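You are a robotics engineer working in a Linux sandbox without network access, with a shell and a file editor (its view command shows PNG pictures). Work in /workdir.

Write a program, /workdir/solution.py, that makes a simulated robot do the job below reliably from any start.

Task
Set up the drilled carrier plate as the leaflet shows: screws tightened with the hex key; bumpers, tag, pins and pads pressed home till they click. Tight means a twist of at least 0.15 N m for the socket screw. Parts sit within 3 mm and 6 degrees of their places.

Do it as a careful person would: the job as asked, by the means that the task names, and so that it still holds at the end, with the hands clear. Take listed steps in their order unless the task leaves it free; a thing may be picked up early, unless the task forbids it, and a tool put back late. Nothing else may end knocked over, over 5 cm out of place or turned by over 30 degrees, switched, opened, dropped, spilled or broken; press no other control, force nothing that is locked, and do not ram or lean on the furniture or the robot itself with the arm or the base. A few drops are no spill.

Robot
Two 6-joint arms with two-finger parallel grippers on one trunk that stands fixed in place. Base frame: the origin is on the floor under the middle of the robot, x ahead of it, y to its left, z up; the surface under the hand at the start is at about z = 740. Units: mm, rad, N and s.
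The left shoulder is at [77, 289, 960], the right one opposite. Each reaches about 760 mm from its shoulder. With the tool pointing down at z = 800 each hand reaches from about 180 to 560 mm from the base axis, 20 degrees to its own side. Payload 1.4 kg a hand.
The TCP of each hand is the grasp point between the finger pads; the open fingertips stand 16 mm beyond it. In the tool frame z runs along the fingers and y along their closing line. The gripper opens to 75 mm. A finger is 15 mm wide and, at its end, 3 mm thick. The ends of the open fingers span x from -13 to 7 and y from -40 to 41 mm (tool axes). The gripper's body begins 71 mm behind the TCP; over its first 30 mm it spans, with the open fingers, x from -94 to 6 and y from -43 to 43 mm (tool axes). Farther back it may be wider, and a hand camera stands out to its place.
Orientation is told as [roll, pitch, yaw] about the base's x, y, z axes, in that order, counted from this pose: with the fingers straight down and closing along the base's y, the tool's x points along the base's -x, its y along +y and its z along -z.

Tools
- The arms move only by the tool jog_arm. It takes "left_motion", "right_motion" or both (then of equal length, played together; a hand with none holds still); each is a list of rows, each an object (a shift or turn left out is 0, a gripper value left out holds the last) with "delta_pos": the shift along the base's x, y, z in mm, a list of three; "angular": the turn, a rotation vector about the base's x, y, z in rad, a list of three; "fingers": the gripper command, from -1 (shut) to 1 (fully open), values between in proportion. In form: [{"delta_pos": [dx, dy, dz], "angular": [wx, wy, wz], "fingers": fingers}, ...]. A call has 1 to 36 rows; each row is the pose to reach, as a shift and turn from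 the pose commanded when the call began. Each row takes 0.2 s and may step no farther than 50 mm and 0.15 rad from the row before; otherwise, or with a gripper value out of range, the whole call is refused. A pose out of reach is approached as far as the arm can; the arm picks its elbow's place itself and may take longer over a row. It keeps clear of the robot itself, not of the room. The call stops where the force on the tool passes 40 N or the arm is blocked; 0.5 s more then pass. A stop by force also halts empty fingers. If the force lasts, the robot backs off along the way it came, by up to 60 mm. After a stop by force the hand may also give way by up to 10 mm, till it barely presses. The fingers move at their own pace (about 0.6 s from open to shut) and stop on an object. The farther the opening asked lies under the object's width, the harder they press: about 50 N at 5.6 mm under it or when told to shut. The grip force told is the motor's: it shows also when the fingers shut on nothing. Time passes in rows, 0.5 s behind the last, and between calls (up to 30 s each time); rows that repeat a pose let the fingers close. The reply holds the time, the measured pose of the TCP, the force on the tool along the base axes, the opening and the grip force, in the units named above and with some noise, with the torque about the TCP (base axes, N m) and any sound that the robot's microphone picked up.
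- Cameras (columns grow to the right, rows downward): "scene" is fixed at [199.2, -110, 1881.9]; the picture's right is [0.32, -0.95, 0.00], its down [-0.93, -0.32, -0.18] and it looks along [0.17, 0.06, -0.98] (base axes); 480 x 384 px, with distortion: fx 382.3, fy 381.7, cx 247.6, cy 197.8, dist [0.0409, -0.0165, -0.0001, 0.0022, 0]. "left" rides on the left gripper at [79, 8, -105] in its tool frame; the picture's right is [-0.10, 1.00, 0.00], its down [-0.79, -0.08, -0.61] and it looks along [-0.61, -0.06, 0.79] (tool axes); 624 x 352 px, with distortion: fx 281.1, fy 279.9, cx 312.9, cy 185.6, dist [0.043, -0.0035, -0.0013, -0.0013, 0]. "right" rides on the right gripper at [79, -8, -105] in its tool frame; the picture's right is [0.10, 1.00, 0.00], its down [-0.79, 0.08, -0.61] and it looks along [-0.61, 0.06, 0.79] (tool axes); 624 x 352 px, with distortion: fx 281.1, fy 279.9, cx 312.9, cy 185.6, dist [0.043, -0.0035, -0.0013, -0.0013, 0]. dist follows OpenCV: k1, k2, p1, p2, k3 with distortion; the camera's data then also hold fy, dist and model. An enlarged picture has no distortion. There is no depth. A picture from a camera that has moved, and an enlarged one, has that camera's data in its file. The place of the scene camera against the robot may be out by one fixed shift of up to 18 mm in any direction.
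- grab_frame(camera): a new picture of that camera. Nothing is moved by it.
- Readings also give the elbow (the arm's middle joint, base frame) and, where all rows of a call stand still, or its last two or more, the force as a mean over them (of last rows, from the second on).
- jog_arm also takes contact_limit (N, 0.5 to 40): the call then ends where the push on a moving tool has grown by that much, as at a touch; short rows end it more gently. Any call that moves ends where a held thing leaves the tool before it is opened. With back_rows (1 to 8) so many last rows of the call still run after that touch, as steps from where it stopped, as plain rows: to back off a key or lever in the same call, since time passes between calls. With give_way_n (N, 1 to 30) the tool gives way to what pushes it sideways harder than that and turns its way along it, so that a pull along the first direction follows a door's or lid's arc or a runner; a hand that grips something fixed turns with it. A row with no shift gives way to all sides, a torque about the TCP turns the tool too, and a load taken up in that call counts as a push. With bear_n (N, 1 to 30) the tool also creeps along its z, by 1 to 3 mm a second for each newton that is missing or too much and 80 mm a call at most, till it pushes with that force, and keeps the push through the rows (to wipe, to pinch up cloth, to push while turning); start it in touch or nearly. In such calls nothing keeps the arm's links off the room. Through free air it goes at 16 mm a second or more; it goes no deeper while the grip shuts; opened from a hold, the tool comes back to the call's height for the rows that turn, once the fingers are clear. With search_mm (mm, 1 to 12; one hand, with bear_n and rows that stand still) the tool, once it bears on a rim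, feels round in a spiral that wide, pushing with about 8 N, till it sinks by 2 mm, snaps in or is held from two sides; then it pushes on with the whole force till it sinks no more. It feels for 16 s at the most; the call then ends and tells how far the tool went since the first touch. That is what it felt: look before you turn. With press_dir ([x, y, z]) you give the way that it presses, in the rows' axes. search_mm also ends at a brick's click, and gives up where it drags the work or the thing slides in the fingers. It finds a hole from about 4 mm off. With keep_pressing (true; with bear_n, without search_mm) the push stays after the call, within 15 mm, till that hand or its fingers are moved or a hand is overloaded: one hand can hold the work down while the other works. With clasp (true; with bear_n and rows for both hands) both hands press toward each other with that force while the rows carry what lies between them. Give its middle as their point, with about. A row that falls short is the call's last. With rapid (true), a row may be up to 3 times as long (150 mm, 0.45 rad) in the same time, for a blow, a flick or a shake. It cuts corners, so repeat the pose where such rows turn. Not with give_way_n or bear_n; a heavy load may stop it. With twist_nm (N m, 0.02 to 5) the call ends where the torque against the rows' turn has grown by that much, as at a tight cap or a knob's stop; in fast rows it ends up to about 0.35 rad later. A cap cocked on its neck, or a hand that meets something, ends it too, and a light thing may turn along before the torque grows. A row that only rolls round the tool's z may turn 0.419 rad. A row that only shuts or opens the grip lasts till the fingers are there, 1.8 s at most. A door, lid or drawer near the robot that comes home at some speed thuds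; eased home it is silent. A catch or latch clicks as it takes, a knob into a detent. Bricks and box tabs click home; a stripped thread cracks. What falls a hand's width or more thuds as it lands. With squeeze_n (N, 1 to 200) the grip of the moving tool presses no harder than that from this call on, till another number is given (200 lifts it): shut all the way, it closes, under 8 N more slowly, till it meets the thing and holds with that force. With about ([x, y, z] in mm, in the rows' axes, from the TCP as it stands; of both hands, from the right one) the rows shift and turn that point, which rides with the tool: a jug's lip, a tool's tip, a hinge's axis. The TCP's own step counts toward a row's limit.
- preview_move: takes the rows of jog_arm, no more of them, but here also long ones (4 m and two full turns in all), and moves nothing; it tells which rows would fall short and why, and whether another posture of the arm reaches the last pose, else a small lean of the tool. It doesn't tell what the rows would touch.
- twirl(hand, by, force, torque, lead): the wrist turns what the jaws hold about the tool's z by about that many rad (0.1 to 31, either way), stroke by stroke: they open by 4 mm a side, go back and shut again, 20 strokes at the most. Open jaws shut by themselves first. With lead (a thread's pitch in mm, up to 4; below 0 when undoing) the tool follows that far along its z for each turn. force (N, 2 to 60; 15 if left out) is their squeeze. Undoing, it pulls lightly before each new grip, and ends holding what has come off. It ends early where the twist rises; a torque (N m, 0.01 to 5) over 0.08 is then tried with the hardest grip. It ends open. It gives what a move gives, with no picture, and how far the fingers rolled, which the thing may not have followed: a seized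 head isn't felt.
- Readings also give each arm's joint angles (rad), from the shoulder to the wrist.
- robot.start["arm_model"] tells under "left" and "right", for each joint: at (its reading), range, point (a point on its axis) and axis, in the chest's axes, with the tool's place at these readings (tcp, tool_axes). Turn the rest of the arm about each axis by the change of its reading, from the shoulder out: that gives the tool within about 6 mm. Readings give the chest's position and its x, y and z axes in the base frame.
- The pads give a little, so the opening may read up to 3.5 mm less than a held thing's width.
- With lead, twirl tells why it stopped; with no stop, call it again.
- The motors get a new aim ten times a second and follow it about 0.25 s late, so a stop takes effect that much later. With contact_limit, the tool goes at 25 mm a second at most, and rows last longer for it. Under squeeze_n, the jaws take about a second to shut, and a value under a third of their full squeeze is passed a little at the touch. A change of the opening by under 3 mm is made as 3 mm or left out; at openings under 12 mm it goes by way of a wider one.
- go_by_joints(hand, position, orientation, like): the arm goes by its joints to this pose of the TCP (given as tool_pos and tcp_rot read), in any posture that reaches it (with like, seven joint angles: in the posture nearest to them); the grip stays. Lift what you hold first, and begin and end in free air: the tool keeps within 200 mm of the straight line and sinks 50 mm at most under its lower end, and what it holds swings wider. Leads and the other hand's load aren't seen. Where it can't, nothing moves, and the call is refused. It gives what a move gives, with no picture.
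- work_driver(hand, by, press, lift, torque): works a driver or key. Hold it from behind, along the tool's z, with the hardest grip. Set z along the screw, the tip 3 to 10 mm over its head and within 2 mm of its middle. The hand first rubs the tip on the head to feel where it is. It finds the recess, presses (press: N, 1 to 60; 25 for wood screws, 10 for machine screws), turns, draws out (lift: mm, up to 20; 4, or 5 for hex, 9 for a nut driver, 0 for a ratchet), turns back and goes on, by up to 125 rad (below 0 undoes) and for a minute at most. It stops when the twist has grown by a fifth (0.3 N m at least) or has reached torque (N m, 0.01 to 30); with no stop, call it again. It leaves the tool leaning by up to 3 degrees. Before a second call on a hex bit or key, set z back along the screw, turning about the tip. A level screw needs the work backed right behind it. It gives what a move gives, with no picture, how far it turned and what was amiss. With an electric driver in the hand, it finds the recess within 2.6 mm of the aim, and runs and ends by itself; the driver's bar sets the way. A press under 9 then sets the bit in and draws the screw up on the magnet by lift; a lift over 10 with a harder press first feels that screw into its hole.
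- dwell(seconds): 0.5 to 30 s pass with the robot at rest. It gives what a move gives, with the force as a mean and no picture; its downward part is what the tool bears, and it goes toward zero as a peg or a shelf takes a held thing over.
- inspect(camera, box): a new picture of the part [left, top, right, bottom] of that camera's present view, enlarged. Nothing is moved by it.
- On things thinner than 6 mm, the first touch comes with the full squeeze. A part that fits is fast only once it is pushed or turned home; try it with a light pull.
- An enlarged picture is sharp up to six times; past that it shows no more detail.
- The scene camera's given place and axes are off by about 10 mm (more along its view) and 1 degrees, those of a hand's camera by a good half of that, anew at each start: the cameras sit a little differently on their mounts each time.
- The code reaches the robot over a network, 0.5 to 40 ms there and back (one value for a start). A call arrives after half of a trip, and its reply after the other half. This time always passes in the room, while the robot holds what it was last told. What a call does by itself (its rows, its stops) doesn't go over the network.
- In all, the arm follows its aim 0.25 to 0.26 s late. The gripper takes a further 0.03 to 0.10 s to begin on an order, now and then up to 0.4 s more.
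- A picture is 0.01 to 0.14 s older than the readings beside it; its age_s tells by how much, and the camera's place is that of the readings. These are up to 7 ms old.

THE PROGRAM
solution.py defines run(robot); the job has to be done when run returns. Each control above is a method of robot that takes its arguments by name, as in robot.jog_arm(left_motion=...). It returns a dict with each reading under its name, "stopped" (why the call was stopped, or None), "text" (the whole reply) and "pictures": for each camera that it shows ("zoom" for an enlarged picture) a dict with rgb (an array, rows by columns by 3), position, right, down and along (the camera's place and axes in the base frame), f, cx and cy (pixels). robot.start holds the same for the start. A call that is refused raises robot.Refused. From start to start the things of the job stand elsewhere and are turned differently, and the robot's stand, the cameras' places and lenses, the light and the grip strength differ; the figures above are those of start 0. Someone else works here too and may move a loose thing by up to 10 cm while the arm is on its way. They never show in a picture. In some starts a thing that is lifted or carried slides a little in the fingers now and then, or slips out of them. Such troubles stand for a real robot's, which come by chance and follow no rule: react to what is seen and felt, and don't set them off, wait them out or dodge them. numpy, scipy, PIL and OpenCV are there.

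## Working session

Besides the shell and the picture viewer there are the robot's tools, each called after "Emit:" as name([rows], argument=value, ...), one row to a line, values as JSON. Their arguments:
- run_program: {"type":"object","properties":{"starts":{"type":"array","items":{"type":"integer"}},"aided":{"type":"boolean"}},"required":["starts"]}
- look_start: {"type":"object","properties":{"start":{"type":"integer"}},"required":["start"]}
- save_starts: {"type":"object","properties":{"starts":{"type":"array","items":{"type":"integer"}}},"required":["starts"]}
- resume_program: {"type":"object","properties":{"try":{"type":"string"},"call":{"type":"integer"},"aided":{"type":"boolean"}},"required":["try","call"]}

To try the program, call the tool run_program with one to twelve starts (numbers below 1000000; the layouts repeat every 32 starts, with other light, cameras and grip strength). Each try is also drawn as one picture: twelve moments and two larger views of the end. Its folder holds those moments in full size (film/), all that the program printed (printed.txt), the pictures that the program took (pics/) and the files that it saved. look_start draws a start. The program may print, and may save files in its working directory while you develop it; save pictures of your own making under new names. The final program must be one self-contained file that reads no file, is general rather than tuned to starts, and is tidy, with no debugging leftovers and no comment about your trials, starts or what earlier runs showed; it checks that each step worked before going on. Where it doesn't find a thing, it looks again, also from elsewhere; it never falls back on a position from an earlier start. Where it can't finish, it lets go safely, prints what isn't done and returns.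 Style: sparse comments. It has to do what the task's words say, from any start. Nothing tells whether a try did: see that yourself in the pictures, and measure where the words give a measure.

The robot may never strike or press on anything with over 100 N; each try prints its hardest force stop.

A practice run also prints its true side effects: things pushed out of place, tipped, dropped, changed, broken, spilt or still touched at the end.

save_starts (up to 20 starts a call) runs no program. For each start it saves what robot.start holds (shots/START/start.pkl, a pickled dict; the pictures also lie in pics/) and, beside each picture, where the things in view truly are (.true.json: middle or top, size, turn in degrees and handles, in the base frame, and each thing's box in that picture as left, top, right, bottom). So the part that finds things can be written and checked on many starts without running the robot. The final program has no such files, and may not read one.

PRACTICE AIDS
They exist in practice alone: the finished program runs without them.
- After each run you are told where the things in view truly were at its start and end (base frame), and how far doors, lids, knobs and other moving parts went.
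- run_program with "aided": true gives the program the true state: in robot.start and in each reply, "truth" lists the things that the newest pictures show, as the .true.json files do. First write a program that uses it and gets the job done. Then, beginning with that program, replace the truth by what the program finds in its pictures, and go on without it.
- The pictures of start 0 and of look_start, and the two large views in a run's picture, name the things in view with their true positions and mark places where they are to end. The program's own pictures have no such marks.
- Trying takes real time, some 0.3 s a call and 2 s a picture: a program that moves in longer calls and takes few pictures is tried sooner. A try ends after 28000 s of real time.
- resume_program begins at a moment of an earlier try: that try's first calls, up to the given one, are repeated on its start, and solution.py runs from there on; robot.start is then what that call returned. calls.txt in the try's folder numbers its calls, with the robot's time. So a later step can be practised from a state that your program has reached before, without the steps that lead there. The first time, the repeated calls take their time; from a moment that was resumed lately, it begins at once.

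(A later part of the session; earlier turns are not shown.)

```bash
cd /workdir; cat src/f_world.py; cat dev/lib.py dev/harness.py dev/drive.py dev/t30.py dev/util.py solution.py
```

```text
# ---------------------------------------------------------------- finding the things

class Thing:
    def __init__(self, kind, pose, fill=1.0, edges=1.0):
        self.kind, self.pose, self.shape = kind, pose, kind.shape
        self.home, self.fill, self.edges = False, fill, edges

    def middle(self):
        return apply(self.pose, self.shape.middle)


def placed(kind, x):
    """Rotations and origins for rows of x: the middle's place, the yaw and the tilt."""
    R = Rotation.from_euler('ZY', x[:, 3:]).as_matrix()
    return R, x[:, :3] - R @ kind.shape.middle


def pose_of(kind, x):
    R, origin = placed(kind, x[None])
    return frame(R[0], origin[0])


class Guess:
    def __init__(self, kind, chosen, gain, area, x):
        self.kind, self.chosen, self.gain, self.area, self.x, self.pose = kind, chosen, gain, area, x, pose_of(kind, x)


class Evidence:
    """For one colour, how much each pixel of the views speaks for (+) or against (-) a thing of that colour."""

    def __init__(self, world, views, colour, known):
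        self.views, self.maps, self.lenses = views, [], []
        taken = np.max([COLOURS[name] for name in (colour, 'black', 'green', 'orange', 'brass', 'red')], axis=0)
        table = np.int8(100 * (COLOURS[colour] + taken - 1)) | 1
        for view in views:
            votes = table.take(view.tones)
            if colour == 'steel':
                votes[(votes > 0) & (cv2.morphologyEx(np.uint8(votes > -50), cv2.MORPH_OPEN, np.ones((5, 5), np.uint8)) == 0)] = -1
            votes[world.blind(view, colour, known)] = 0
            self.maps.append(np.pad(votes, 1))
            K = np.array([[view.f[0], 0, view.c[0] + 1.5], [0, view.f[1], view.c[1] + 1.5], [0, 0, 1]])
            self.lenses.append(np.float32(K @ inv(view.pose)[:3]))

    def read(self, i, P):
        lens, votes = self.lenses[i], self.maps[i]
        u, v, depth = lens[:, :3] @ np.float32(P).reshape(-1, 3).T + lens[:, 3:]
        depth = np.maximum(depth, 1)
        u, v = np.int32((u / depth).clip(0, votes.shape[1] - 1)), np.int32((v / depth).clip(0, votes.shape[0] - 1))
        return votes.take(v * votes.shape[1] + u).reshape(P.shape[:-1]) * np.float32(0.01)

    def mean(self, P):
        votes = np.array([self.read(i, P) for i in range(len(self.views))])
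        return votes.sum(0) / ((votes != 0).sum(0) + 0.5)

    def rate(self, kind, x, chosen):
        """The area of outline that speaks for each guess, and the area that can be judged at all."""
        R, origin = placed(kind, x)
        middles, normals = kind.painted.skin
        P = np.float32(middles @ R.transpose(0, 2, 1) + origin[:, None])
        gain, area = np.zeros((2, len(x)))
        for i in chosen:
            ray = self.views[i].pose[:3, 3] - x[:, :3]
            facing = np.maximum((unit(ray)[:, None] @ R)[:, 0] @ normals.T, 0) * np.minimum(1, 350 / norm(ray, axis=1))[:, None] ** 2
            votes = self.read(i, P)
            gain, area = gain + (facing * votes).sum(1), area + (facing * (votes != 0)).sum(1)
        return gain, area

    def near(self, point, most=9):
        around = point + box(-12, 12, -12, 12, 0, 20)
        worth = [np.mean(self.read(i, around) != 0) / norm(view.pose[:3, 3] - point) for i, view in enumerate(self.views)]
        return [i for i in np.argsort(worth)[::-1][:most] if worth[i] > 0]

    def search(self, kind, x, spread, chosen, rounds=6, count=50):
        rng, spread = np.random.default_rng(0), np.array(spread, float)
        for _ in range(rounds):
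            tries = x + spread * rng.standard_normal((count, 5))
            tries[0] = x
            gain, area = self.rate(kind, tries, chosen)
            order = np.argsort(-gain)
            x = tries[order[0]]
            off = tries[order[:7]] - x
            off[:, 3] = wrap(off[:, 3])
            spread = np.minimum(spread, 0.7 * np.sqrt(np.mean(off ** 2, axis=0)) + 0.25 * spread)
        return gain[order[0]], area[order[0]], x

    def explain(self, thing):
        for view, votes in zip(self.views, self.maps):
            votes[np.pad(view.outline(thing.shape, thing.pose, 2), 1) & (votes > 0)] = 0


class World:
    """What is known to stand on the bench."""

    def __init__(self, plate, views):
        self.plate, self.things, self.bench = plate, [], None
        grid = np.mgrid[100:1100:10, -900:900:10, TABLE:TABLE + 1].transpose(1, 2, 3, 0)[:, :, 0]
        wood = np.uint8(Evidence(self, views, 'wood', []).mean(grid) > 0.2)
        _, labels, stats, _ = cv2.connectedComponentsWithStats(cv2.morphologyEx(wood, cv2.MORPH_OPEN, np.ones((3, 3), np.uint8)))
        top = apply(inv(plate), grid[np.isin(labels, 1 + np.flatnonzero(stats[1:, 4] > 300))])
        low, high = np.percentile(top, (0.2, 99.8), axis=0)
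        self.bench = Thing(Kind('bench', 'wood', 1, Shape().add_solid(box(low[0] - 5, high[0] + 5, low[1] - 5, high[1] + 5, -1, 0))),
                           level(plate, TABLE))
        for kind in (LEAFLET, TRAY, RACK, BLOCK):
            self.things += self.find_fixture(views, kind)

    def grid(self, step):
        low, high = self.bench.kind.corners.min(0), self.bench.kind.corners.max(0)
        return apply(self.bench.pose, np.mgrid[low[0]:high[0]:step, low[1]:high[1]:step, 0:1].transpose(1, 2, 3, 0)[:, :, 0])

    def all(self, *kinds):
        return [thing for thing in self.things if thing.kind in kinds]

    def floor(self, P):
        z = np.full(P.shape[:-1], TABLE)
        for shape, pose, top in [(PLATE, self.plate, PLATE_TOP)] + [(thing.shape, thing.pose, TABLE + thing.kind.height - (thing.kind is TRAY))
                                                                    for thing in self.all(TRAY, RACK, BLOCK)]:
            z[(abs(apply(inv(pose), P)[..., :2]) < shape.hulls[0].max(0)[:2]).all(-1)] = top
        return z

    def inside(self, P):
        """How far the points lie inside the bench's edge."""
        P, corners = apply(inv(self.bench.pose), P)[..., :2], self.bench.kind.corners[:, :2]
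        return np.minimum(P - corners.min(0), corners.max(0) - P).min(-1)

    def over_hole(self, kind, point):
        holes = [apply(thing.pose, (x, y, 0)) for thing in self.all(RACK) for x, y, _ in RACK_HOLES]
        return any(norm((hole - point)[:2]) < 18 for hole in (holes if kind is not KEY else [thing.middle() for thing in self.all(BLOCK)]))

    def blind(self, view, colour, known):
        """The pixels that say nothing about a loose thing of this colour."""
        mask = view.outline(view.hand, view.tool, 1.5)
        if self.bench and colour != 'red':
            mask |= ~view.outline(self.bench.shape, self.bench.pose)
        if colour in ('steel', 'pale', 'red', 'wood'):
            mask |= view.outline(PLATE, self.plate, 4)
        for thing in known:
            if thing.kind in (LEAFLET, KEY) or thing.kind.colour in (colour, 'black' * (colour == 'steel')):
                mask |= view.outline(thing.shape, thing.pose, 6 if thing.kind is LEAFLET else 2.5)
        return mask

    def blockers(self, *without):
        """A function that lists what may hide an edge in a view."""
        solid = [(PLATE, self.plate, -0.3)] + [(thing.shape, thing.pose, -0.3 if thing.kind in (TRAY, RACK, BLOCK) else 0.5)
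                                               for thing in self.things if thing not in without]
        return lambda view: own_hand(view) + solid

    def refine(self, kind, pose, views, doubt, free=False):
        """Fit a resting thing's edges to the views; the doubt is that of its place on the floor."""
        middle = apply(pose, kind.shape.middle)
        turn = 1e-3 if kind.round and abs(pose[2, 2]) > 0.999 else 0.1
        sigma = [doubt] * 3 + [0.15] * 3 if free else [doubt, doubt, 0.05, 1e-3, 1e-3, turn]
        return fit(kind.shape, pose, [(view, view.pose) for view in views], sigma, shift(middle), self.blockers(), colour=kind.colour)

    def find_fixture(self, views, kind):
        evidence, spots = Evidence(self, views, kind.colour, self.things), self.grid(22).reshape(-1, 3)
        z = TABLE + kind.height / 2
        spots = spots[np.argsort(-evidence.mean(spots * (1, 1, 0) + (0, 0, min(z, TABLE + 30))))[:len(spots) // 5]]
        x = np.c_[spots[:, :2], np.tile((z, heading(self.plate[:3, 0]), 0), (len(spots), 1))]
        x = x[np.argmax(evidence.rate(kind, x, range(0, len(views), 2))[0])]
        gain, area, x = evidence.search(kind, x, (15, 15, 0, 0.25, 0), range(len(views)), 8)
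        if gain < 0.35 * area or area < 2000:
            return []
        chosen = [views[i] for i in evidence.near(x[:3] * (1, 1, 0) + (-70 * (kind is LEAFLET), 0, TABLE), 8)]
        rough = max((self.refine(kind, pose_of(kind, x) @ shift(back, 0, 0), chosen, 12 if back else 5)
                     for back in ((20, 40, 60) if kind is LEAFLET else (0,))), key=lambda found: found.score)
        return [Thing(kind, self.refine(kind, rough.pose, chosen, 2).pose)]

    def guesses(self, evidence, kind, seed):
        """The ways in which such a thing may rest near the seed, by the colours."""
        chosen, options = evidence.near(seed), []
        floors = np.unique(self.floor(seed + box(-9, 9, -9, 9, 0, 0)))
        for tilt in kind.rests:
            lift = -((kind.corners - kind.shape.middle) @ ry(tilt)[2]).min()
            for z in floors if tilt or not kind.stub or not self.over_hole(kind, seed) else [floors.max() - kind.stub]:
                turn = 0 if kind.round and np.sin(tilt) < 0.01 else 2
                reach = 6 + 0.3 * kind.height * np.sin(tilt)
                found = evidence.search(kind, np.r_[seed[:2], z + lift, 0, tilt], (reach, reach, 0, turn, 0), chosen, 4, 30 + 50 * turn)
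                for flip in np.arange(0, 6, np.pi / (2 if kind is GUIDE else 1))[:4 if turn else 1] if found[0] > 0.05 * found[1] else ():
                    options.append(Guess(kind, chosen, *evidence.search(kind, found[2] + (0, 0, 0, flip, 0), (3, 3, 0, 0.1 * turn, 0), chosen, 4, 30)))
        best = max(options, key=lambda guess: guess.gain, default=None)
        if best and kind.stub > 12 and kind is not KEY and best.gain < 0.7 * best.area:
            options.append(Guess(kind, chosen, *evidence.search(kind, np.r_[best.x[:4], 0.9], (8, 8, 6, 2, 0.5), chosen, 9, 150)))
        return options

    def judge(self, evidence, guesses):
        """The guess whose edges and colours fit best."""
        top = max([guess.gain for guess in guesses], default=0)
        rivals = sorted((guess for guess in guesses if guess.gain > max(0.62 * top, 0.2 * guess.area)), key=lambda guess: -guess.gain)[:6]
        for guess in rivals:
            usual = guess.x[4] in guess.kind.rests
            found = self.refine(guess.kind, guess.pose, [evidence.views[i] for i in guess.chosen[:4]], 2.5, not usual)
            guess.pose, guess.edges = found.pose, found.score
            guess.worth = (0.1 + found.score) * np.sqrt(guess.gain) * (1 if guess.x[4] == guess.kind.rests[0] else 0.93 if usual else 0.85)
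        return max(rivals, key=lambda guess: guess.worth, default=None)

    def detect(self, views, kinds, known, around=None, reach=np.inf):
        """The things of these kinds, all of one colour, that the views show apart from the known ones."""
        evidence, grid = Evidence(self, views, kinds[0].colour, known), self.grid(4)
        inside = np.ones(grid.shape[:2], bool) if around is None else norm(grid[..., :2] - around[:2], axis=2) < reach
        grid[inside, 2] = self.floor(grid[inside])
        heights = (8, 57) if KEY in kinds else (5, 16)
        heat = np.full(inside.shape, -1, np.float32)
        heat[inside] = np.max([evidence.mean(grid[inside] + (0, 0, z)) for z in heights], axis=0)
        heat = cv2.GaussianBlur(heat, (0, 0), 0.7)
        found, doubtful = [], []

        def wanted(kind):
            return sum(thing.kind is kind for thing in known + found) < kind.count

        def accept(guess, least):
            kind = guess.kind
            enough = guess.area > 0.1 * min(len(views), 3) * norm(kind.painted.skin[1], axis=1).sum()
            if wanted(kind) and enough and evidence.rate(kind, guess.x[None], guess.chosen)[0][0] > least * guess.area:
                found.append(Thing(kind, guess.pose, guess.gain / guess.area, guess.edges))
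                evidence.explain(found[-1])
                return True

        for _ in range(6 * sum(kind.count for kind in kinds) + 4):
            peak = np.unravel_index(np.argmax(heat), heat.shape)
            if heat[peak] < 0 or not any(map(wanted, kinds)):
                break
            heat[norm(grid[..., :2] - grid[peak][:2], axis=2) < 22] = -1
            if evidence.mean(grid[peak] + np.outer(heights, EZ)).max() > 0:
                best = self.judge(evidence, [guess for kind in filter(wanted, kinds) for guess in self.guesses(evidence, kind, grid[peak])])
                if best and not (best.edges > 0.3 and accept(best, 0.62)):
                    doubtful.append(best)
        for guess in sorted(doubtful, key=lambda guess: -guess.worth):
            accept(guess, 0.3)
        return found

    def coverage(self, view, P):
        uv = view.project(apply(inv(view.pose), P))
        shown = view.inside(uv, 8)
        shown[shown] = ~view.outline(view.hand, view.tool, 3)[tuple(np.int32(uv[shown]).T[::-1])]
        for thing in self.all(LEAFLET, BLOCK):
            shown &= ~thing.shape.hides(apply(inv(thing.pose), view.pose[:3, 3]), apply(inv(thing.pose), P), 5)
        return shown * np.minimum(1.5, (330 / norm(P - view.pose[:3, 3], axis=1)) ** 2)

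    def missing(self):
        return [kind for kind in (KEY, *PARTS) for _ in range(kind.count - len(self.all(kind)))]

    def find_missing(self, views, kinds=(KEY, *PARTS)):
        for colour in ('red', 'orange', 'green', 'brass', 'black', 'steel'):
            missing = [kind for kind in kinds if kind.colour == colour and len(self.all(kind)) < kind.count]
            if missing:
                self.things += self.detect(views, missing, self.things)
import glob,os,pickle,time,json,sys
for _f in sorted(glob.glob('/workdir/src/*.py')): exec(compile(open(_f).read(),_f,'exec'))
from vw import sheet,load
np.set_printoptions(precision=2,suppress=True,linewidth=200)
def draw(view,C,items,scale=2,blockers=(),im=None,crop=None):
    if im is None: im=cv2.resize((255*(view.rgb/255.)**.7).astype('u1'),None,fx=scale,fy=scale,interpolation=cv2.INTER_CUBIC)
    for it in items:
        sh,M=it[:2];col=it[2] if len(it)>2 else (255,0,255)
        rows=visible_edges(sh,M,view,C,blockers)
        for u in (view.project(apply(inv(C)@M,rows[:,:3]))+.5)*scale-.5: cv2.circle(im,(int(u[0]*16),int(u[1]*16)),12,col,-1,cv2.LINE_AA,4)
    return im
def readtool(r,h): return frame(Rotation.from_euler('xyz',r[h+'_tcp_rot']).as_matrix()@DOWN,r[h+'_tool_pos'])
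class FakeRobot:
    class Refused(Exception): pass
    def __init__(s,n): s.start=pickle.load(open(f'/workdir/shots/{n%32}/start.pkl','rb'))
def load_survey(n,drop=(0,9,10,19)):
    d=pickle.load(open(f'/workdir/dev/sv/{n}.pkl','rb'));link=Link(FakeRobot(n));arms=[Arm(link,h) for h in BASES];views=[]
    for a in arms: a.eye,a.mount=d['eye'][a.name]
    for i,v in enumerate(d['views']):
        if i in drop: continue
        T=v['told'];w=View(dict(rgb=v['rgb'],f=v['f'][0],fy=v['f'][1],cx=v['c'][0]+.5,cy=v['c'][1]+.5,dist=v['dist'],right=T[:3,0],down=T[:3,1],along=T[:3,2],position=T[:3,3]));w.joints,w.tag,w.name=v['joints'],v['tag'],v['name'];w.arm=arms[v['name']=='right'];w.hand=make_hand(75.);w.arm.place(w);views.append(w)
    if "errors" in d and len(d["errors"][0])==len(ERROR_DOUBT):
        for a,e in zip(arms,d['errors']): a.errors=e
        for w in views: w.arm.place(w)
    return arms,views,d
def truth(n):
    T=[]
    for c in ('scene','left','right'):
        for t in json.load(open(f'/workdir/shots/{n%32}/pics/000_{c}.true.json'))['things']:
            if not any(u['name']==t['name'] and u['centre']==t['centre'] for u in T): T.append(t)
    return T
LAYOUTS=[n for n in range(32) if os.path.exists(f'/workdir/dev/sv/{n}.pkl')]
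def ortho(views,plate,z,x0,x1,y0,y1,res,grid=50):
    X,Y=np.meshgrid(np.arange(x1,x0,-1/res),np.arange(y1,y0,-1/res),indexing='ij')
    P=apply(plate,np.stack([X,Y,0*X+z-768],-1));out=np.zeros((*X.shape,3),'u1');best=np.zeros(X.shape)
    for v in views:
        Q=apply(inv(v.pose),P);uv=v.project(Q);m=np.zeros(v.size[::-1],'u1')
        for h in v.hand.hulls[:5]: cv2.fillConvexPoly(m,cv2.convexHull(v.project(apply(inv(v.pose)@v.tool,h)).astype('i4')),1)
        m=cv2.dilate(m,np.ones((9,9),'u1'))
        d=P-v.pose[:3,3];w=(-d[...,2]/norm(d,axis=-1))*(Q[...,2]>20)*v.inside(uv,2)*(1-cv2.remap(m,uv.astype('f4'),None,cv2.INTER_NEAREST))
        k=w>best;best[k]=w[k];out[k]=cv2.remap(v.rgb,uv.astype('f4'),None,cv2.INTER_CUBIC)[k]
    for g in range(-1000,1000,grid):
        L=14 if g%(2*grid)==0 else 6
        cv2.line(out,(0,int((x1-g)*res)),(L,int((x1-g)*res)),(255,255,0));cv2.line(out,(int((y1-g)*res),0),(int((y1-g)*res),L),(255,255,0))
        if L>6:
            cv2.putText(out,str(g),(16,int((x1-g)*res)+4),0,.4,(255,255,0));cv2.putText(out,str(g),(int((y1-g)*res)-12,26),0,.4,(255,255,0))
    return out
TRUE={'end guide':GUIDE,'socket screw':SCREW,'round data tag':TAG,'corner bumper':BUMPER,'thin locating pin':THIN_PIN,'thick locating pin':THICK_PIN,'short rest post':SHORT_POST,'tall rest post':TALL_POST,'rest pad':PAD}
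def gauge(plate): return plate@inv(shift(*(plate[:2,3]/50).round()*50,768))
def mask_of(v,items,solid=None):
    m=np.zeros(v.size[::-1],'u1')
    for sh,M in items:
        for h in sh.hulls[:solid]:
            P=apply(inv(v.pose)@M,h)
            if P[:,2].min()>5: cv2.fillConvexPoly(m,cv2.convexHull((v.project(P).clip(-3000,3000)*8).astype('i4')),1,8,3)
    return m
HOOKS=[];VIEWS=[];LANDS=[]
def note(*a):
    if a[0]=='land':
        m=a[1];LANDS.append(dict(name=m.name,start=a[2],free=a[3],options=a[4],goal=m.goal,side=m.side.copy(),command=m.command,motors=m.motors,joints=m.joints(),drift=m.drift.copy(),held=m.held and m.held.kind.name,unit=m.load(m.goal,1.)))
    elif a[0]=='hook': [h(*a[1:]) for h in HOOKS]
    elif a[0]=='view':
        v=a[1];v.info=a[2:];v.local=v.arm.local;VIEWS.append(v)
    else: print(*[np.round(x,2) if isinstance(x,(float,np.ndarray)) else x for x in a],file=NOTEFILE[0],flush=True)
NOTEFILE=[sys.stdout]
import lib,io
from lib import *
KINDS={k.name:k for k in (LEAFLET,TRAY,RACK,BLOCK,KEY,*PARTS,Kind('plate','steel',1,PLATE))}
class P(pickle.Pickler):
    def persistent_id(s,o):
        if isinstance(o,Kind) and o.name in KINDS: return ('k',o.name)
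        if isinstance(o,Shape):
            for k in KINDS.values():
                if o is k.shape: return ('s',k.name)
        if isinstance(o,Spy): return ('r','')
class U(pickle.Unpickler):
    def persistent_load(s,i): return KINDS[i[1]] if i[0]=='k' else KINDS[i[1]].shape if i[0]=='s' else s.robot
class Spy:
    def __init__(s,robot): s.robot,s.start,s.Refused,s.n,s.log=robot,robot.start,robot.Refused,0,open('log.txt','w');NOTEFILE[0]=s.log
    def __getattr__(s,name):
        def f(**a):
            t0=time.time();r=getattr(s.robot,name)(**a);s.n+=1
            extra=r['text'] if name not in('jog_arm','inspect','grab_frame') or r.get('stopped') or any(w in r['text'].lower() for w in('click','thud','crack','heard','sound','short')) else ''
            extra=' | '.join(l for l in extra.split('\n') if not l.startswith(('left_','right_','chest','t:')) and 'joints allow a turn' not in l)
            if r.get('stopped'): print('STOPTEXT',r['text'],file=s.log)
            print(s.n,name,r.get('t'),f'w{time.time()-t0:.1f} c{time.process_time():.0f}',{k:(len(v) if 'motion' in k else v) for k,v in a.items()},extra[:400],file=s.log,flush=True);return r
        return f
def startno(): return int(os.getcwd().split('start')[-1].split('_')[0])
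def checkpoint(job,tag=''):
    spy=job.link.robot;os.makedirs('/workdir/dev/ck',exist_ok=True)
    job.link.reply={k:v for k,v in job.link.reply.items() if k not in('pictures','truth')}
    with open(f"/workdir/dev/ck/{startno()}_{job.link.reply['t']:.1f}.pkl",'wb') as f: P(f).dump((job,spy.n))
    print(f"CK {tag} call {spy.n} t {job.link.reply['t']:.1f} cpu {time.process_time():.0f}",flush=True)
def load_ck(path,robot=None):
    with open(path,'rb') as f: u=U(f);u.robot=robot;o=u.load()
    return o
def restore(robot):
    spy=Spy(robot)
    if robot.start['t']==0: return None,spy
    c=min(glob.glob(f'/workdir/dev/ck/{startno()}_*.pkl'),key=lambda p:(round(abs(float(p.split('_')[-1][:-4])-robot.start['t']),1),-os.path.getmtime(p)))
    job,spy.n=load_ck(c,spy);[a.__dict__.setdefault(k,np.zeros(6)) for a in job.arms for k in ('drift','side')];print('resumed',os.path.basename(c),'at',robot.start['t']);job.link.reply=robot.start if 'left_tool_pos' in robot.start else job.link.reply
    return job,spy
def keep(views,name):
    pickle.dump([{k:v for k,v in w.__dict__.items() if k not in('arm','hand','tones')}|dict(name=w.arm.name,eye=w.arm.eye,wood=w.arm.wood,width=2*w.hand.hulls[0][0,1]) for w in views],open(name,'wb'))
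def kept(name):
    out=[]
    for d in pickle.load(open(name,'rb')):
        v=View.__new__(View);v.__dict__.update(d);v.hand=make_hand(d['width']);v.arm=type('A',(),dict(wood=d['wood'],name=d['name'],eye=d['eye']));out.append(v)
    return out
def check_world(W,n):
    G=inv(gauge(W.plate));msg=[]
    for t in truth(n):
        k=TRUE[t['name']];c=[(norm(apply(G,x.middle())-t['centre']),i,x) for i,x in enumerate(W.all(k))]
        if not c or min(c)[0]>8: msg.append(f"MISS {k.name} {t['centre']} {min(c)[0] if c else 0:.0f}");continue
        e,_,x=min(c);tilt=np.degrees(angle(x.pose[:3,2],EZ))
        if abs(tilt-t['tilt'])>9: msg.append(f"tilt {k.name} {tilt:.0f}/{t['tilt']}")
        elif k is GUIDE and abs(wrap(heading((G@x.pose)[:3,0])-np.radians(t['yaw'])))>.15: msg.append(f"yaw {np.degrees(heading((G@x.pose)[:3,0])):.0f}/{t['yaw']}")
    return msg+[f'count {k.name} {len(W.all(k))}' for k in (LEAFLET,TRAY,RACK,BLOCK,KEY,*PARTS) if len(W.all(k))!=k.count]
exec(open('/workdir/dev/util.py').read())
def hook(job,arm,seat,at,turn,still,inside):
    if still==3 and inside and 'right' in seat.name:
        for T in (.7,1.,1.4):
            for _ in range(2):
                arm.bear(at(turn,job.offset(arm,seat)[2]),-5*EZ,arm.grip[:3,3],-T*EZ)
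                turn-=wrap(turn-heading((inv(seat.pose)@arm.pose()@arm.grip)[:3,0]))
                note('more',T,np.degrees(turn),job.offset(arm,seat),np.array(job.link.reply[arm.name+'_torque']),job.link.heard)
HOOKS.append(hook)
def run(robot):
    job,spy=restore(robot)
    job.__class__=Screwer
    W=job.world;steps=adopt(job)
    for t in W.things: t.shape=t.kind.shape
    W.bench.shape.cores=[]
    try:
        steps[1][0].local=inv(W.plate)@steps[1][0].thing.pose
        job.run_down(steps[1][1])
        checkpoint(job,'run down 2')
        key=W.all(KEY)[0];key.pose=key.pose@shift(0,0,-1);stand=KeyStand(W,W.all(BLOCK)[0],key)
        arm=job.take_key(key,steps[1]);job.rise(arm,20)
        job.travel(arm,arm.aimed(380,985,-.4,0.6))
        job.check_grip(arm)
        o=job.arms[1];spot=apply(arm.pose()@arm.grip,(0,0,45))
        for az in (0.7,1.5):
            T=[o.viewing(spot,rz(az+d)@ry(-t)@DOWN,far,(0,-.2,1)) for d in (0,-.3,-.6) for t in (.8,.6,.4) for far in (260,300,340)]
            T=[M for M in T if joint_slack(o.rough(M))>.15 and M[2,3]>880 and hand_distance([M],hand_cloud(o,75),arm)>40]
            if T:
                job.travel(o,T[0],alone=False);note('view',o.look(spot+box(-30,30,-30,30,-55,60)),'eye','hex key',arm.pose()@arm.grip)
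        job.park(o)
        checkpoint(job,'key')
        for seat in steps[1]:
            job.tighten(arm,seat)
            checkpoint(job,'tight')
        tool=stand.pose@inv(arm.grip)
        job.enter(arm,stand,tool)
        arm.line(job.aim(arm,stand.pose,tool,-1),step=8,learn=0)
        note('down',job.offset(arm,stand))
        job.let_go(arm);key.pose=stand.pose;job.rise(arm,30)
        note('view',arm.look(),'back','hex key',key.pose)
        checkpoint(job,'key back')
    except Trouble as e: print('trouble',e)
    finally: keep(VIEWS,f'/workdir/dev/ins{startno()}b.pkl');pickle.dump(LANDS,open(f'/workdir/dev/lands{startno()}.pkl','wb'))
from lib import *
def true_world(n):
    arms,views,d=load_survey(n);plate=d['plate'];G=gauge(plate)
    K={k.name:k for k in (LEAFLET,TRAY,RACK,BLOCK,KEY,*PARTS)}
    W=World.__new__(World);W.plate=plate;W.things=[]
    W.bench=Thing(Kind('bench','wood',1,Shape().add_solid(box(-213,482,-615,606,-1,0))),level(plate,TABLE))
    seen=[Thing(K[k],p) for k,p in pickle.load(open(f'/workdir/dev/sv/things{n}.pkl','rb'))]
    for t in truth(n):
        k=TRUE[t['name']];tilt=np.radians(t['tilt']);c=apply(G,t['centre']);yaw=np.radians(t['yaw'])
        near=[x for x in seen if x.kind is k and norm(x.middle()-c)<12]
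        if t['tilt']>20 and near: yaw=heading(near[0].pose[:3,2]) if abs(near[0].pose[2,2])<.95 else 0
        R,o=placed(k,np.r_[c,yaw,tilt][None]);th=Thing(k,frame(R[0],o[0]))
        if t['tilt']<5 and k is not THIN_PIN: th.pose[2,3]=W0(th.pose[2,3])
        W.things.append(th)
    for x in seen:
        if len(W.all(x.kind))<x.kind.count and all(norm(x.middle()-y.middle())>15 or x.kind in (LEAFLET,TRAY,RACK,BLOCK,KEY) for y in W.things): W.things.append(x)
    for a in arms: a.held=None
    return W,arms
W0=lambda z:min((740,748,750,760,768),key=lambda f:abs(f-z))
def lean(g): return round(np.degrees(np.arctan2(-g[2,0],-g[2,2])))
if __name__=='__main__':
  for n in [int(a) for a in sys.argv[1:]] or LAYOUTS:
    W,arms=true_world(n);t0=time.time();out=[]
    for step in make_steps(W):
        while step:
            kind=step[0].kind;seats=[s for s in step if s.kind is kind]
            th=[t for t in W.all(kind) if not t.home]
            plans=[(p,t) for t in th[:1] for p in [plan_route(W,arms,t,seats)] if p]
            if not plans:
                out.append(f"NONE({kind.name} {th and th[0].middle().round()} t{th and np.degrees(angle(th[0].pose[:3,2],EZ)).round()})");seat=seats[0];t=th and th[0]
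            else:
                (cost,legs,seat,tool),t=min(plans,key=lambda p:p[0][0])
                if len(legs)>2 or cost>7.5 or (abs(lean(legs[0].grasp))>46 and kind not in (SCREW,THICK_PIN)): out.append(kind.name.split()[-1][:5]+':'+''.join(('^' if l.aloft else '_')+l.arm.name[0]+str(lean(l.grasp)) for l in legs)+f'={cost:.0f}')
            step.remove(seat)
            if t: t.pose=seat.pose;t.home=True
    print(n,W.plate[:2,3].round(),f'{time.time()-t0:.0f}s',' '.join(out),flush=True)
def carry(job,seat,only=9):
    W=job.world
    plans=[(p,t) for t in W.all(seat.kind) if not t.home for p in [plan_route(W,job.arms,t,[seat])] if p and len(p[1])<=only]
    if not plans: raise Trouble('no plan')
    (cost,legs,_,tool),thing=min(plans,key=lambda p:p[0][0])
    note('=====',seat.name,seat.kind.name,[(l.arm.name,l.aloft,l.width,round(np.degrees(angle(l.take[:3,2],-EZ)))) for l in legs if l.take is not None],'lean',np.degrees(angle(tool[:3,2],-EZ)),cost,'t',job.link.reply['t'])
    for leg in legs:
        if leg.aloft: job.hand_over(thing,leg)
        elif leg.take is not None:
            if leg.before: job.set_down(leg.before.arm,leg.leave@inv(leg.before.grasp),leg.leave)
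            job.pick(thing,leg)
    return legs[-1].arm,thing,tool
def adopt(job):
    W=job.world;steps=make_steps(W)
    for step in steps:
        for s in step:
            for t in W.things:
                if t.home and t.kind is s.kind and norm(t.pose[:2,3]-s.pose[:2,3])<2: s.thing=t
    return steps
import sys
sys.path.insert(0,'/workdir/dev')
from harness import *
exec(open('/workdir/dev/drive.py').read())
```

```bash
cd /workdir; grep -n "^class \|^def \|    def " src/b_shapes.py src/c_vision.py src/e_plate.py; sed -n '/^class Kind/,$p' src/b_shapes.py; sed -n '/^def fit/,$p' src/c_vision.py
```

```text
src/b_shapes.py:4:def planes(points):
src/b_shapes.py:9:def prism(outline, z0, z1):
src/b_shapes.py:13:def box(x0, x1, y0, y1, z0, z1):
src/b_shapes.py:17:class Shape:
src/b_shapes.py:20:    def __init__(self):
src/b_shapes.py:24:    def add_solid(self, points):
src/b_shapes.py:32:    def add_edge(self, P, along, face1, face2, weight=1.0, dark=0):
src/b_shapes.py:36:    def add_line(self, a, b, face1, face2, gap=2.0, weight=1.0, dark=0):
src/b_shapes.py:41:    def add_mark(self, outline, z, gap=1.5, weight=1.0, dark=0):
src/b_shapes.py:46:    def add_ring(self, x, y, z, r, face1=(0, 1), face2=(0, 1), weight=1.0, dark=0):
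src/b_shapes.py:51:    def add_bore(self, x, y, z, r, chamfer=1.0):
src/b_shapes.py:57:    def add_block(self, points, gap=2.0):
src/b_shapes.py:68:    def add_rounded(self, half, r, middle):
src/b_shapes.py:74:    def add_lathe(self, profile, x=0.0, y=0.0):
src/b_shapes.py:87:    def add_shape(self, other, M):
src/b_shapes.py:97:    def edges(self, eye):
src/b_shapes.py:121:    def hides(self, eye, P, grow):
src/b_shapes.py:136:    def distance(self, P):
src/b_shapes.py:139:    def surface(self, gap):
src/b_shapes.py:151:    def skin(self):
src/b_shapes.py:194:def make_plate():
src/b_shapes.py:214:def make_part(profile, *rings):
src/b_shapes.py:221:def make_post(h):
src/b_shapes.py:225:def make_pin(stub, body, nose):
src/b_shapes.py:230:def make_guide():
src/b_shapes.py:238:def make_hand(width):
src/b_shapes.py:242:        def at(*points):
src/b_shapes.py:260:def make_rack():
src/b_shapes.py:267:def make_block():
src/b_shapes.py:273:def make_key():
src/b_shapes.py:279:class Kind:
src/b_shapes.py:282:    def __init__(self, name, colour, count, shape, rests=(0,), stub=0, round=True, weight=0.1):
src/b_shapes.py:289:    def cloud(self):
src/c_vision.py:4:def ramp(x, zero, one):
src/c_vision.py:8:def make_colours():
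src/c_vision.py:27:def tones(rgb, wood):
src/c_vision.py:34:def find_wood(views):
src/c_vision.py:44:class View:
src/c_vision.py:47:    def __init__(self, pic):
src/c_vision.py:60:    def blurred(self, step):
src/c_vision.py:64:    def tones(self):
src/c_vision.py:67:    def project(self, P):
src/c_vision.py:70:    def rays(self, uv):
src/c_vision.py:74:    def on_level(self, uv, z):
src/c_vision.py:78:    def outline(self, shape, M, margin=0):
src/c_vision.py:91:    def inside(self, uv, margin=0):
src/c_vision.py:94:    def sample(self, uv, step=1):
src/c_vision.py:100:def visible_edges(shape, M, view, C, blockers):
src/c_vision.py:111:def find_edges(rows, M, view, C, pivot, spread, colour):
src/c_vision.py:143:class Fit:
src/c_vision.py:144:    def __init__(self, pose, cov, score, count):
src/c_vision.py:148:def fit(shape, M, shots, sigma, pivot=None, blockers=(), search=True, colour=None):
src/e_plate.py:8:def level(M, z):
src/e_plate.py:12:def own_hand(view):
src/e_plate.py:16:def plate_pivot(view, plate):
src/e_plate.py:22:def fit_plate(view, plate, doubts):
src/e_plate.py:33:def find_plate(views):
src/e_plate.py:50:def learn_arms(arms, views):
class Kind:
    """A sort of thing. Rests are the tilts in which it can lie; stub is how deep it can stand in a hole."""

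    def __init__(self, name, colour, count, shape, rests=(0,), stub=0, round=True, weight=0.1):
        self.name, self.colour, self.count, self.shape, self.painted = name, colour, count, shape, shape
        self.rests, self.stub, self.round, self.weight = np.radians(rests), stub, round, weight
        self.corners = np.vstack(shape.hulls)
        self.height = self.corners[:, 2].max()

    def cloud(self):
        return self.shape.surface(8)


RACK_HOLES = [(x, y, r) for x, r in ((-52.3, 4.5), (0, 7), (52.3, 6.8)) for y in (-54.2, 0, 54.2)]
KEY_LENGTH = 102.0
LEAFLET = Kind('leaflet', 'pale', 1, Shape().add_block([(x, y, z) for y in (-212, 212) for x, z in ((-90, 0), (90, 0), (48, 258))], 8), round=False)
TRAY = Kind('tray', 'pale', 1, Shape().add_block(box(-70.7, 70.7, -120.5, 120.5, 0, 9), 5), round=False)
RACK = Kind('rack', 'blue', 1, make_rack(), round=False)
BLOCK = Kind('key block', 'black', 1, make_block(), round=False)
KEY = Kind('hex key', 'red', 1, make_key(), (0, 86), 35, round=False, weight=0.5)
KEY.painted = Shape().add_solid(KEY.shape.hulls[-1])
GUIDE = Kind('end guide', 'orange', 2, make_guide(), (0, 90, 180), round=False, weight=0.4)
SCREW = Kind('screw', 'black', 2, make_part([(3.2, 0), (3.9, 0.8), (3.9, 25), (6.5, 25), (6.5, 32.6), (6.1, 33)], (33, 3.8, 0.5, 0)), (83, 180))
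TAG = Kind('tag', 'brass', 1, make_part([(3, 0), (4, 1), (4, 10), (14, 10), (14, 21), (12, 23)], (23, 8, 1, 1), (23, 6, 1, -1)),
           (0, 42, 90, 180), 10, weight=0.5)
BUMPER = Kind('bumper', 'black', 4, make_part([(14, 0), (14, 18)], (18, 6.2, 0.5, 0), (17, 5.1, 0.7, 1)), (0, 90))
THIN_PIN = Kind('thin pin', 'steel', 1, make_pin(5, 10, 6), (0, 90), 13, weight=1.2)
THICK_PIN = Kind('thick pin', 'steel', 1, make_pin(7, 12, 8), (0, 90), 13, weight=1.8)
SHORT_POST = Kind('gold post', 'brass', 2, make_post(53), (0, 90), 13, weight=0.8)
TALL_POST = Kind('black post', 'black', 2, make_post(73), (0, 90), 13, weight=1.1)
PAD = Kind('pad', 'green', 4, make_part([(12, 0), (12, 13.5), (11, 14.5)]), (0, 90))
PARTS = (GUIDE, SCREW, TAG, BUMPER, THIN_PIN, THICK_PIN, SHORT_POST, TALL_POST, PAD)
def fit(shape, M, shots, sigma, pivot=None, blockers=(), search=True, colour=None):
    """Fit the pose M to the shots, a list of (view, camera pose); sigma is its doubt as a twist in the pivot frame."""
    pivot = M if pivot is None else pivot
    prior = np.diag(np.square(sigma)) if np.ndim(sigma) == 1 else sigma
    firm = np.linalg.inv(prior)
    rng = np.random.default_rng(0)
    x, spread = np.zeros(6), prior
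    for stage in range(0 if search else 1, 3):
        now = pivot @ twist(x) @ inv(pivot) @ M
        found = [find_edges(rows, now, view, C, pivot @ shift(x[:3]), spread, colour) for view, C in shots
                 for rows in [visible_edges(shape, now, view, C, blockers(view) if blockers else ())] if len(rows) > 3]
        if not found:
            return Fit(M, prior, 0.0, 0)
        J, where, strength, weight, blur = (np.concatenate(a) for a in zip(*found))
        dx = np.zeros(6)
        if stage == 0:
            k = rng.permutation(len(J))[:260]
            for _ in range(6):
                tries = dx + rng.standard_normal((200, 6)) @ np.linalg.cholesky(spread).T
                tries[0] = dx
                width = np.hypot(blur[k], 0.3 * np.sqrt(((J[k] @ spread) * J[k]).sum(1)))
                miss = ((tries @ J[k].T)[:, :, None] - where[k]).astype(np.float32) / width[:, None].astype(np.float32)
                gain = (np.maximum(1 - miss * miss / 5, 0) ** 2 * strength[k].astype(np.float32)).max(2) @ weight[k]
                cost = 0.5 * ((tries @ firm) * tries).sum(1) - 60 * gain / max(weight[k].sum(), 40)
                elite = tries[np.argsort(cost)[:16]]
                dx = elite[:6].mean(0)
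                spread = 0.8 * np.cov(elite.T) + 0.1 * spread
        for widen in (2.5, 1.8, 1.3, 1, 1) if stage < 2 else (1.3, 1, 1):
            miss = where - (J @ dx)[:, None]
            like = strength * np.exp(-0.5 * (miss / (1.6 * widen * blur[:, None])) ** 2)
            pick = like.argmax(1)[:, None]
            miss, like = np.take_along_axis(miss, pick, 1)[:, 0], np.take_along_axis(like, pick, 1)[:, 0]
            w = 0.3 * weight * like / blur ** 2
            cov = np.linalg.inv((J.T * w) @ J + firm)
            dx = dx + cov @ ((J.T * w) @ miss - firm @ (x + dx))
        x = np.r_[x[:3] + dx[:3], rotvec(rot(dx[3:]) @ rot(x[3:]))]
        spread = 4 * cov
    return Fit(pivot @ twist(x) @ inv(pivot) @ M, cov, float(like @ weight / weight.sum()), len(J))
```

```bash
cd /workdir; sed -n 17,31p src/b_shapes.py; sed -n 121,150p src/b_shapes.py; sed -n 175,278p src/b_shapes.py; cat dev/ed.py
```

```text
class Shape:
    """A rigid thing: convex solids for hiding and collisions, sampled edges for fitting to pictures."""

    def __init__(self):
        self.hulls, self.solids, self.walls, self.cores = [], [], [], []
        self.rows, self.sunk = np.zeros((0, 14)), 0.35

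    def add_solid(self, points):
        self.hulls.append(np.asarray(points, float))
        self.solids.append(planes(points))
        corners = np.vstack(self.hulls)
        self.middle = (corners.min(0) + corners.max(0)) / 2
        self.radius = norm(corners - self.middle, axis=1).max()
        return self

    def hides(self, eye, P, grow):
        """Which points are hidden from the eye by this shape, grown by so much."""
        d = P - eye
        t = np.clip((self.middle - eye) @ d.T / (d * d).sum(1), 0, 1)
        near = np.flatnonzero(norm(eye + t[:, None] * d - self.middle, axis=1) < self.radius + 2 * abs(grow))
        hidden = np.zeros(len(P), bool)
        if len(near):
            for eq in self.solids:
                slope = d[near] @ eq[:, :3].T
                cross = (grow - eq[:, :3] @ eye - eq[:, 3]) / np.where(abs(slope) < 1e-9, 1e-9, slope)
                enter = np.where(slope < -1e-9, cross, 0).max(1)
                leave = np.where(slope >= -1e-9, cross, 1).min(1)
                hidden[near] |= (enter > 0.12) & (enter < np.minimum(leave, 1))
        return hidden

    def distance(self, P):
        return np.min([(P @ eq[:, :3].T + eq[:, 3]).max(-1) for eq in self.solids], axis=0)

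    def surface(self, gap):
        """The corners, and points about so far apart on the faces."""
        found = []
        for points in self.hulls:
            for corners in points[ConvexHull(points).simplices]:
                n = int(2 * np.ptp(corners, axis=0).max() / gap) + 1
                found.append(np.array([(i, j, n - i - j) for i in range(n + 1) for j in range(n + 1 - i)]) @ corners / n)
        found = np.vstack(found)
        found = found[self.distance(found) > -0.5]
        return np.vstack([*self.hulls, found[np.unique(found // gap, axis=0, return_index=True)[1]]])

    "72.6,-.5 72.1,-1.7 70.9,-2.2 69.6,-1.8 69,-.6 69,3.5 72.6,3.5;"
    "73.5,-76.9 72,-75.1 69.9,-74.3 66.7,-74.2 64.5,-74.9 63,-76.3 61.9,-80.1 62.5,-83 65,-85.3 65.6,-83.6 63.5,-81.3 "
    "64,-77.8 66.3,-76.3 69.8,-76.3 71.4,-77 72.6,-79 72.5,-81.6 70.8,-83.4 71.4,-85.2 73.5,-83.1 74.2,-80;"
    "-61.5,85.6 -73.6,85.6 -73.6,80.5 -72.3,77.1 -70.8,75.9 -68.3,75 -65.5,75.1 -62.7,77 -61.5,81;"
    "-62.9,83.6 -62.9,80.7 -64.2,78 -67.4,77 -70.7,78 -72.1,81 -72.1,83.6;"
    "-60.9,-30.8 -73.9,-30.8 -73.9,-41.1 -72.3,-41.1 -72.3,-32.9 -68,-32.9 -68,-40.2 -66.5,-40.2 -66.5,-32.9 "
    "-62.4,-32.9 -62.4,-40.8 -60.9,-40.8;"
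    "-60.8,-75.2 -74,-75.2 -74,-77.5 -69,-77.5 -69,-84.8 -67.3,-84.8 -67.3,-77.5 -62.4,-77.5 -62.4,-85 -60.8,-85")

# The plate's frame: the middle of its top, x away from the red stripe, y to the left.
HOLES = {'A': (48, 80, 6.8), 'B': (48, 0, 6.8), 'C': (48, -80, 6.8), 'D': (-48, 80, 6.8), 'E': (-48, -36, 6.8),
         'F': (-48, -80, 6.8), 'thin': (4, 40, 5.8), 'thick': (4, -40, 7.8), 'tag': (-52, 26, 4.8),
         'left': (0, 129, 4.9), 'right': (0, -129, 4.9)}
STUDS = [(x, y) for x in (70, -70) for y in (134, -134)]
DOWELS = [(x, y) for x in (17, -17) for y in (136, -136)]
STRIPE = np.array([(-78, -100), (-78, 100), (-86, 100), (-86, -100)], float)
PLATE_HEIGHT = 28.0


def make_plate():
    plate = Shape().add_solid(box(-88, 88, -152, 152, -PLATE_HEIGHT, 0))
    rim = box(-87.5, 87.5, -151.5, 151.5, 0, 0)[::2]
    for a, b in zip(rim, np.roll(rim, -1, 0)):
        plate.add_line(a, b, EZ, EZ, 5, 0.4)
    plate.add_mark(STRIPE, 0, 3, dark=1)
    for outline in LETTERS.split(';'):
        plate.add_mark(np.array([p.split(',') for p in outline.split()], float), 0, 2.2, dark=1)
    for x, y, r in HOLES.values():
        plate.add_ring(x, y, 0, r, weight=0.6)
    for x, y in STUDS:
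        plate.add_lathe([(4.8, 0), (4.8, 12), (3.8, 13)], x, y)
    for x, y in DOWELS:
        plate.add_lathe([(3, 0), (3, 10), (2.1, 11)], x, y)
    return plate


PLATE = make_plate()


def make_part(profile, *rings):
    part = Shape().add_lathe(profile)
    for z, r, weight, dark in rings:
        part.add_ring(0, 0, z, r, weight=weight, dark=dark)
    return part


def make_post(h):
    return make_part([(5, 0), (5.9, 1), (5.9, 14.5), (10, 14.5), (10, h - 9), (9, h - 8), (4, h - 8), (3.9, h)])


def make_pin(stub, body, nose):
    return make_part([(stub - 1, 0), (stub, 1.2), (stub, 14.5), (body, 14.5), (body, 54), (body - 1, 55), (nose, 55),
                      (nose, 80), (0.47 * nose, 90)])


def make_guide():
    corners = [(x, side * y, z) for side in (1, -1) for x, y, z in
               ((-21, 25, 1), (-20, 24, 0), (-21, 25, 5), (-9, 24, 18), (-9 - 12 / 13, 25, 17), (20, 24, 18), (20, 25, 17),
                (21, 24, 17), (21, 24, 1), (20, 25, 1), (20, 24, 0))]
    return Shape().add_block(corners).add_bore(5, 0, 18, 4.4).add_bore(12, 17, 18, 3.2).add_bore(12, -17, 18, 3.2)


@functools.lru_cache(200)
def make_hand(width):
    """The left gripper in its tool frame at this opening; its edges are the fingers' outline as the hand camera sees it."""
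    hand = Shape()
    for side in (1, -1):
        def at(*points):
            return [(x, side * (y + width / 2), z) for x, y, z in points]
        for a, b, gap in (((5.5, 3.35, 13), (6.6, 7.8, -13.75), 1), ((6.6, 7.8, -13.75), (5.1, 20.75, -40), 2),
                          ((5, 1.2, 16.5), (5, 2.2, 16.5), 0.15)):
            hand.add_line(*at(a, b), EX, EX, gap, dark=-side)
        for a, b, gap in (((-6.2, 0, 15), (4.7, 0.15, 16), 1), ((-31, 0.3, -15), (-6.2, 0, 15), 2)):
            hand.add_line(*at(a, b), -side * EY, -side * EY, gap, dark=-side)
        knee = [(7, 0, -14), (7, 8, -14), (-32, 0, -14), (-32, 8, -14)]
        hand.add_solid(at((6, 0, 16), (6, 3, 16), (-6.5, 0, 16), (-6.5, 3, 16), *knee))
        hand.add_solid(at(*knee, (7, 0, -62), (7, 31, -55), (7, 31, -71), (7, 0, -71), (-92, 0, -71), (-92, 31, -71),
                          (-88, 0, -48), (-88, 24, -48)))
    hand.add_solid(box(-95, 7, -44, 44, -92, -66))
    hand.add_solid(prism(circle(-44, 0, 38, 10), -215, -92))
    hand.add_solid(box(-11, 11, -11, 11, -11, 11) @ ry(-0.657).T + (88.5, 10, -118.5))
    hand.add_solid(np.vstack([box(-10, -10, -5, 5, -131, -121), box(85, 85, 5, 15, -124, -114)]))
    return hand


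def make_rack():
    rack = Shape().add_block(box(-78, 78, -80, 80, 0, 20), 4)
    for x, y, r in RACK_HOLES:
        rack.add_ring(x, y, 20, r, dark=1)
    return rack


def make_block():
    block = Shape().add_block(box(-34.5, 34.5, -44.5, 44.5, 0, 39))
    block.add_ring(0, 0, 39.5, 5, dark=1)
    return block


def make_key():
    key = Shape().add_block(prism(circle(0, 0, 3.44, 6), 0, KEY_LENGTH - 22), 1.5)
    key.rows[key.rows[:, 2] == 0, 12] = 6
    return key.add_rounded((8, 36, 11), 4, (KEY_LENGTH - 11) * EZ)


def sub(f,a,b,n=1):
    f='/workdir/src/'+f.removesuffix('.py')+'.py';s=open(f).read();assert a in s,(f,a);assert n==0 or s.count(a)==1,(f,a,s.count(a));open(f,'w').write(s.replace(a,b))
def cut(f,a,b,new=''):
    "replace from the start of a up to (not including) b"
    f='/workdir/src/'+f.removesuffix('.py')+'.py';s=open(f).read();i=s.index(a);j=s.index(b,i+1) if b else len(s);open(f,'w').write(s[:i]+new+s[j:])
```

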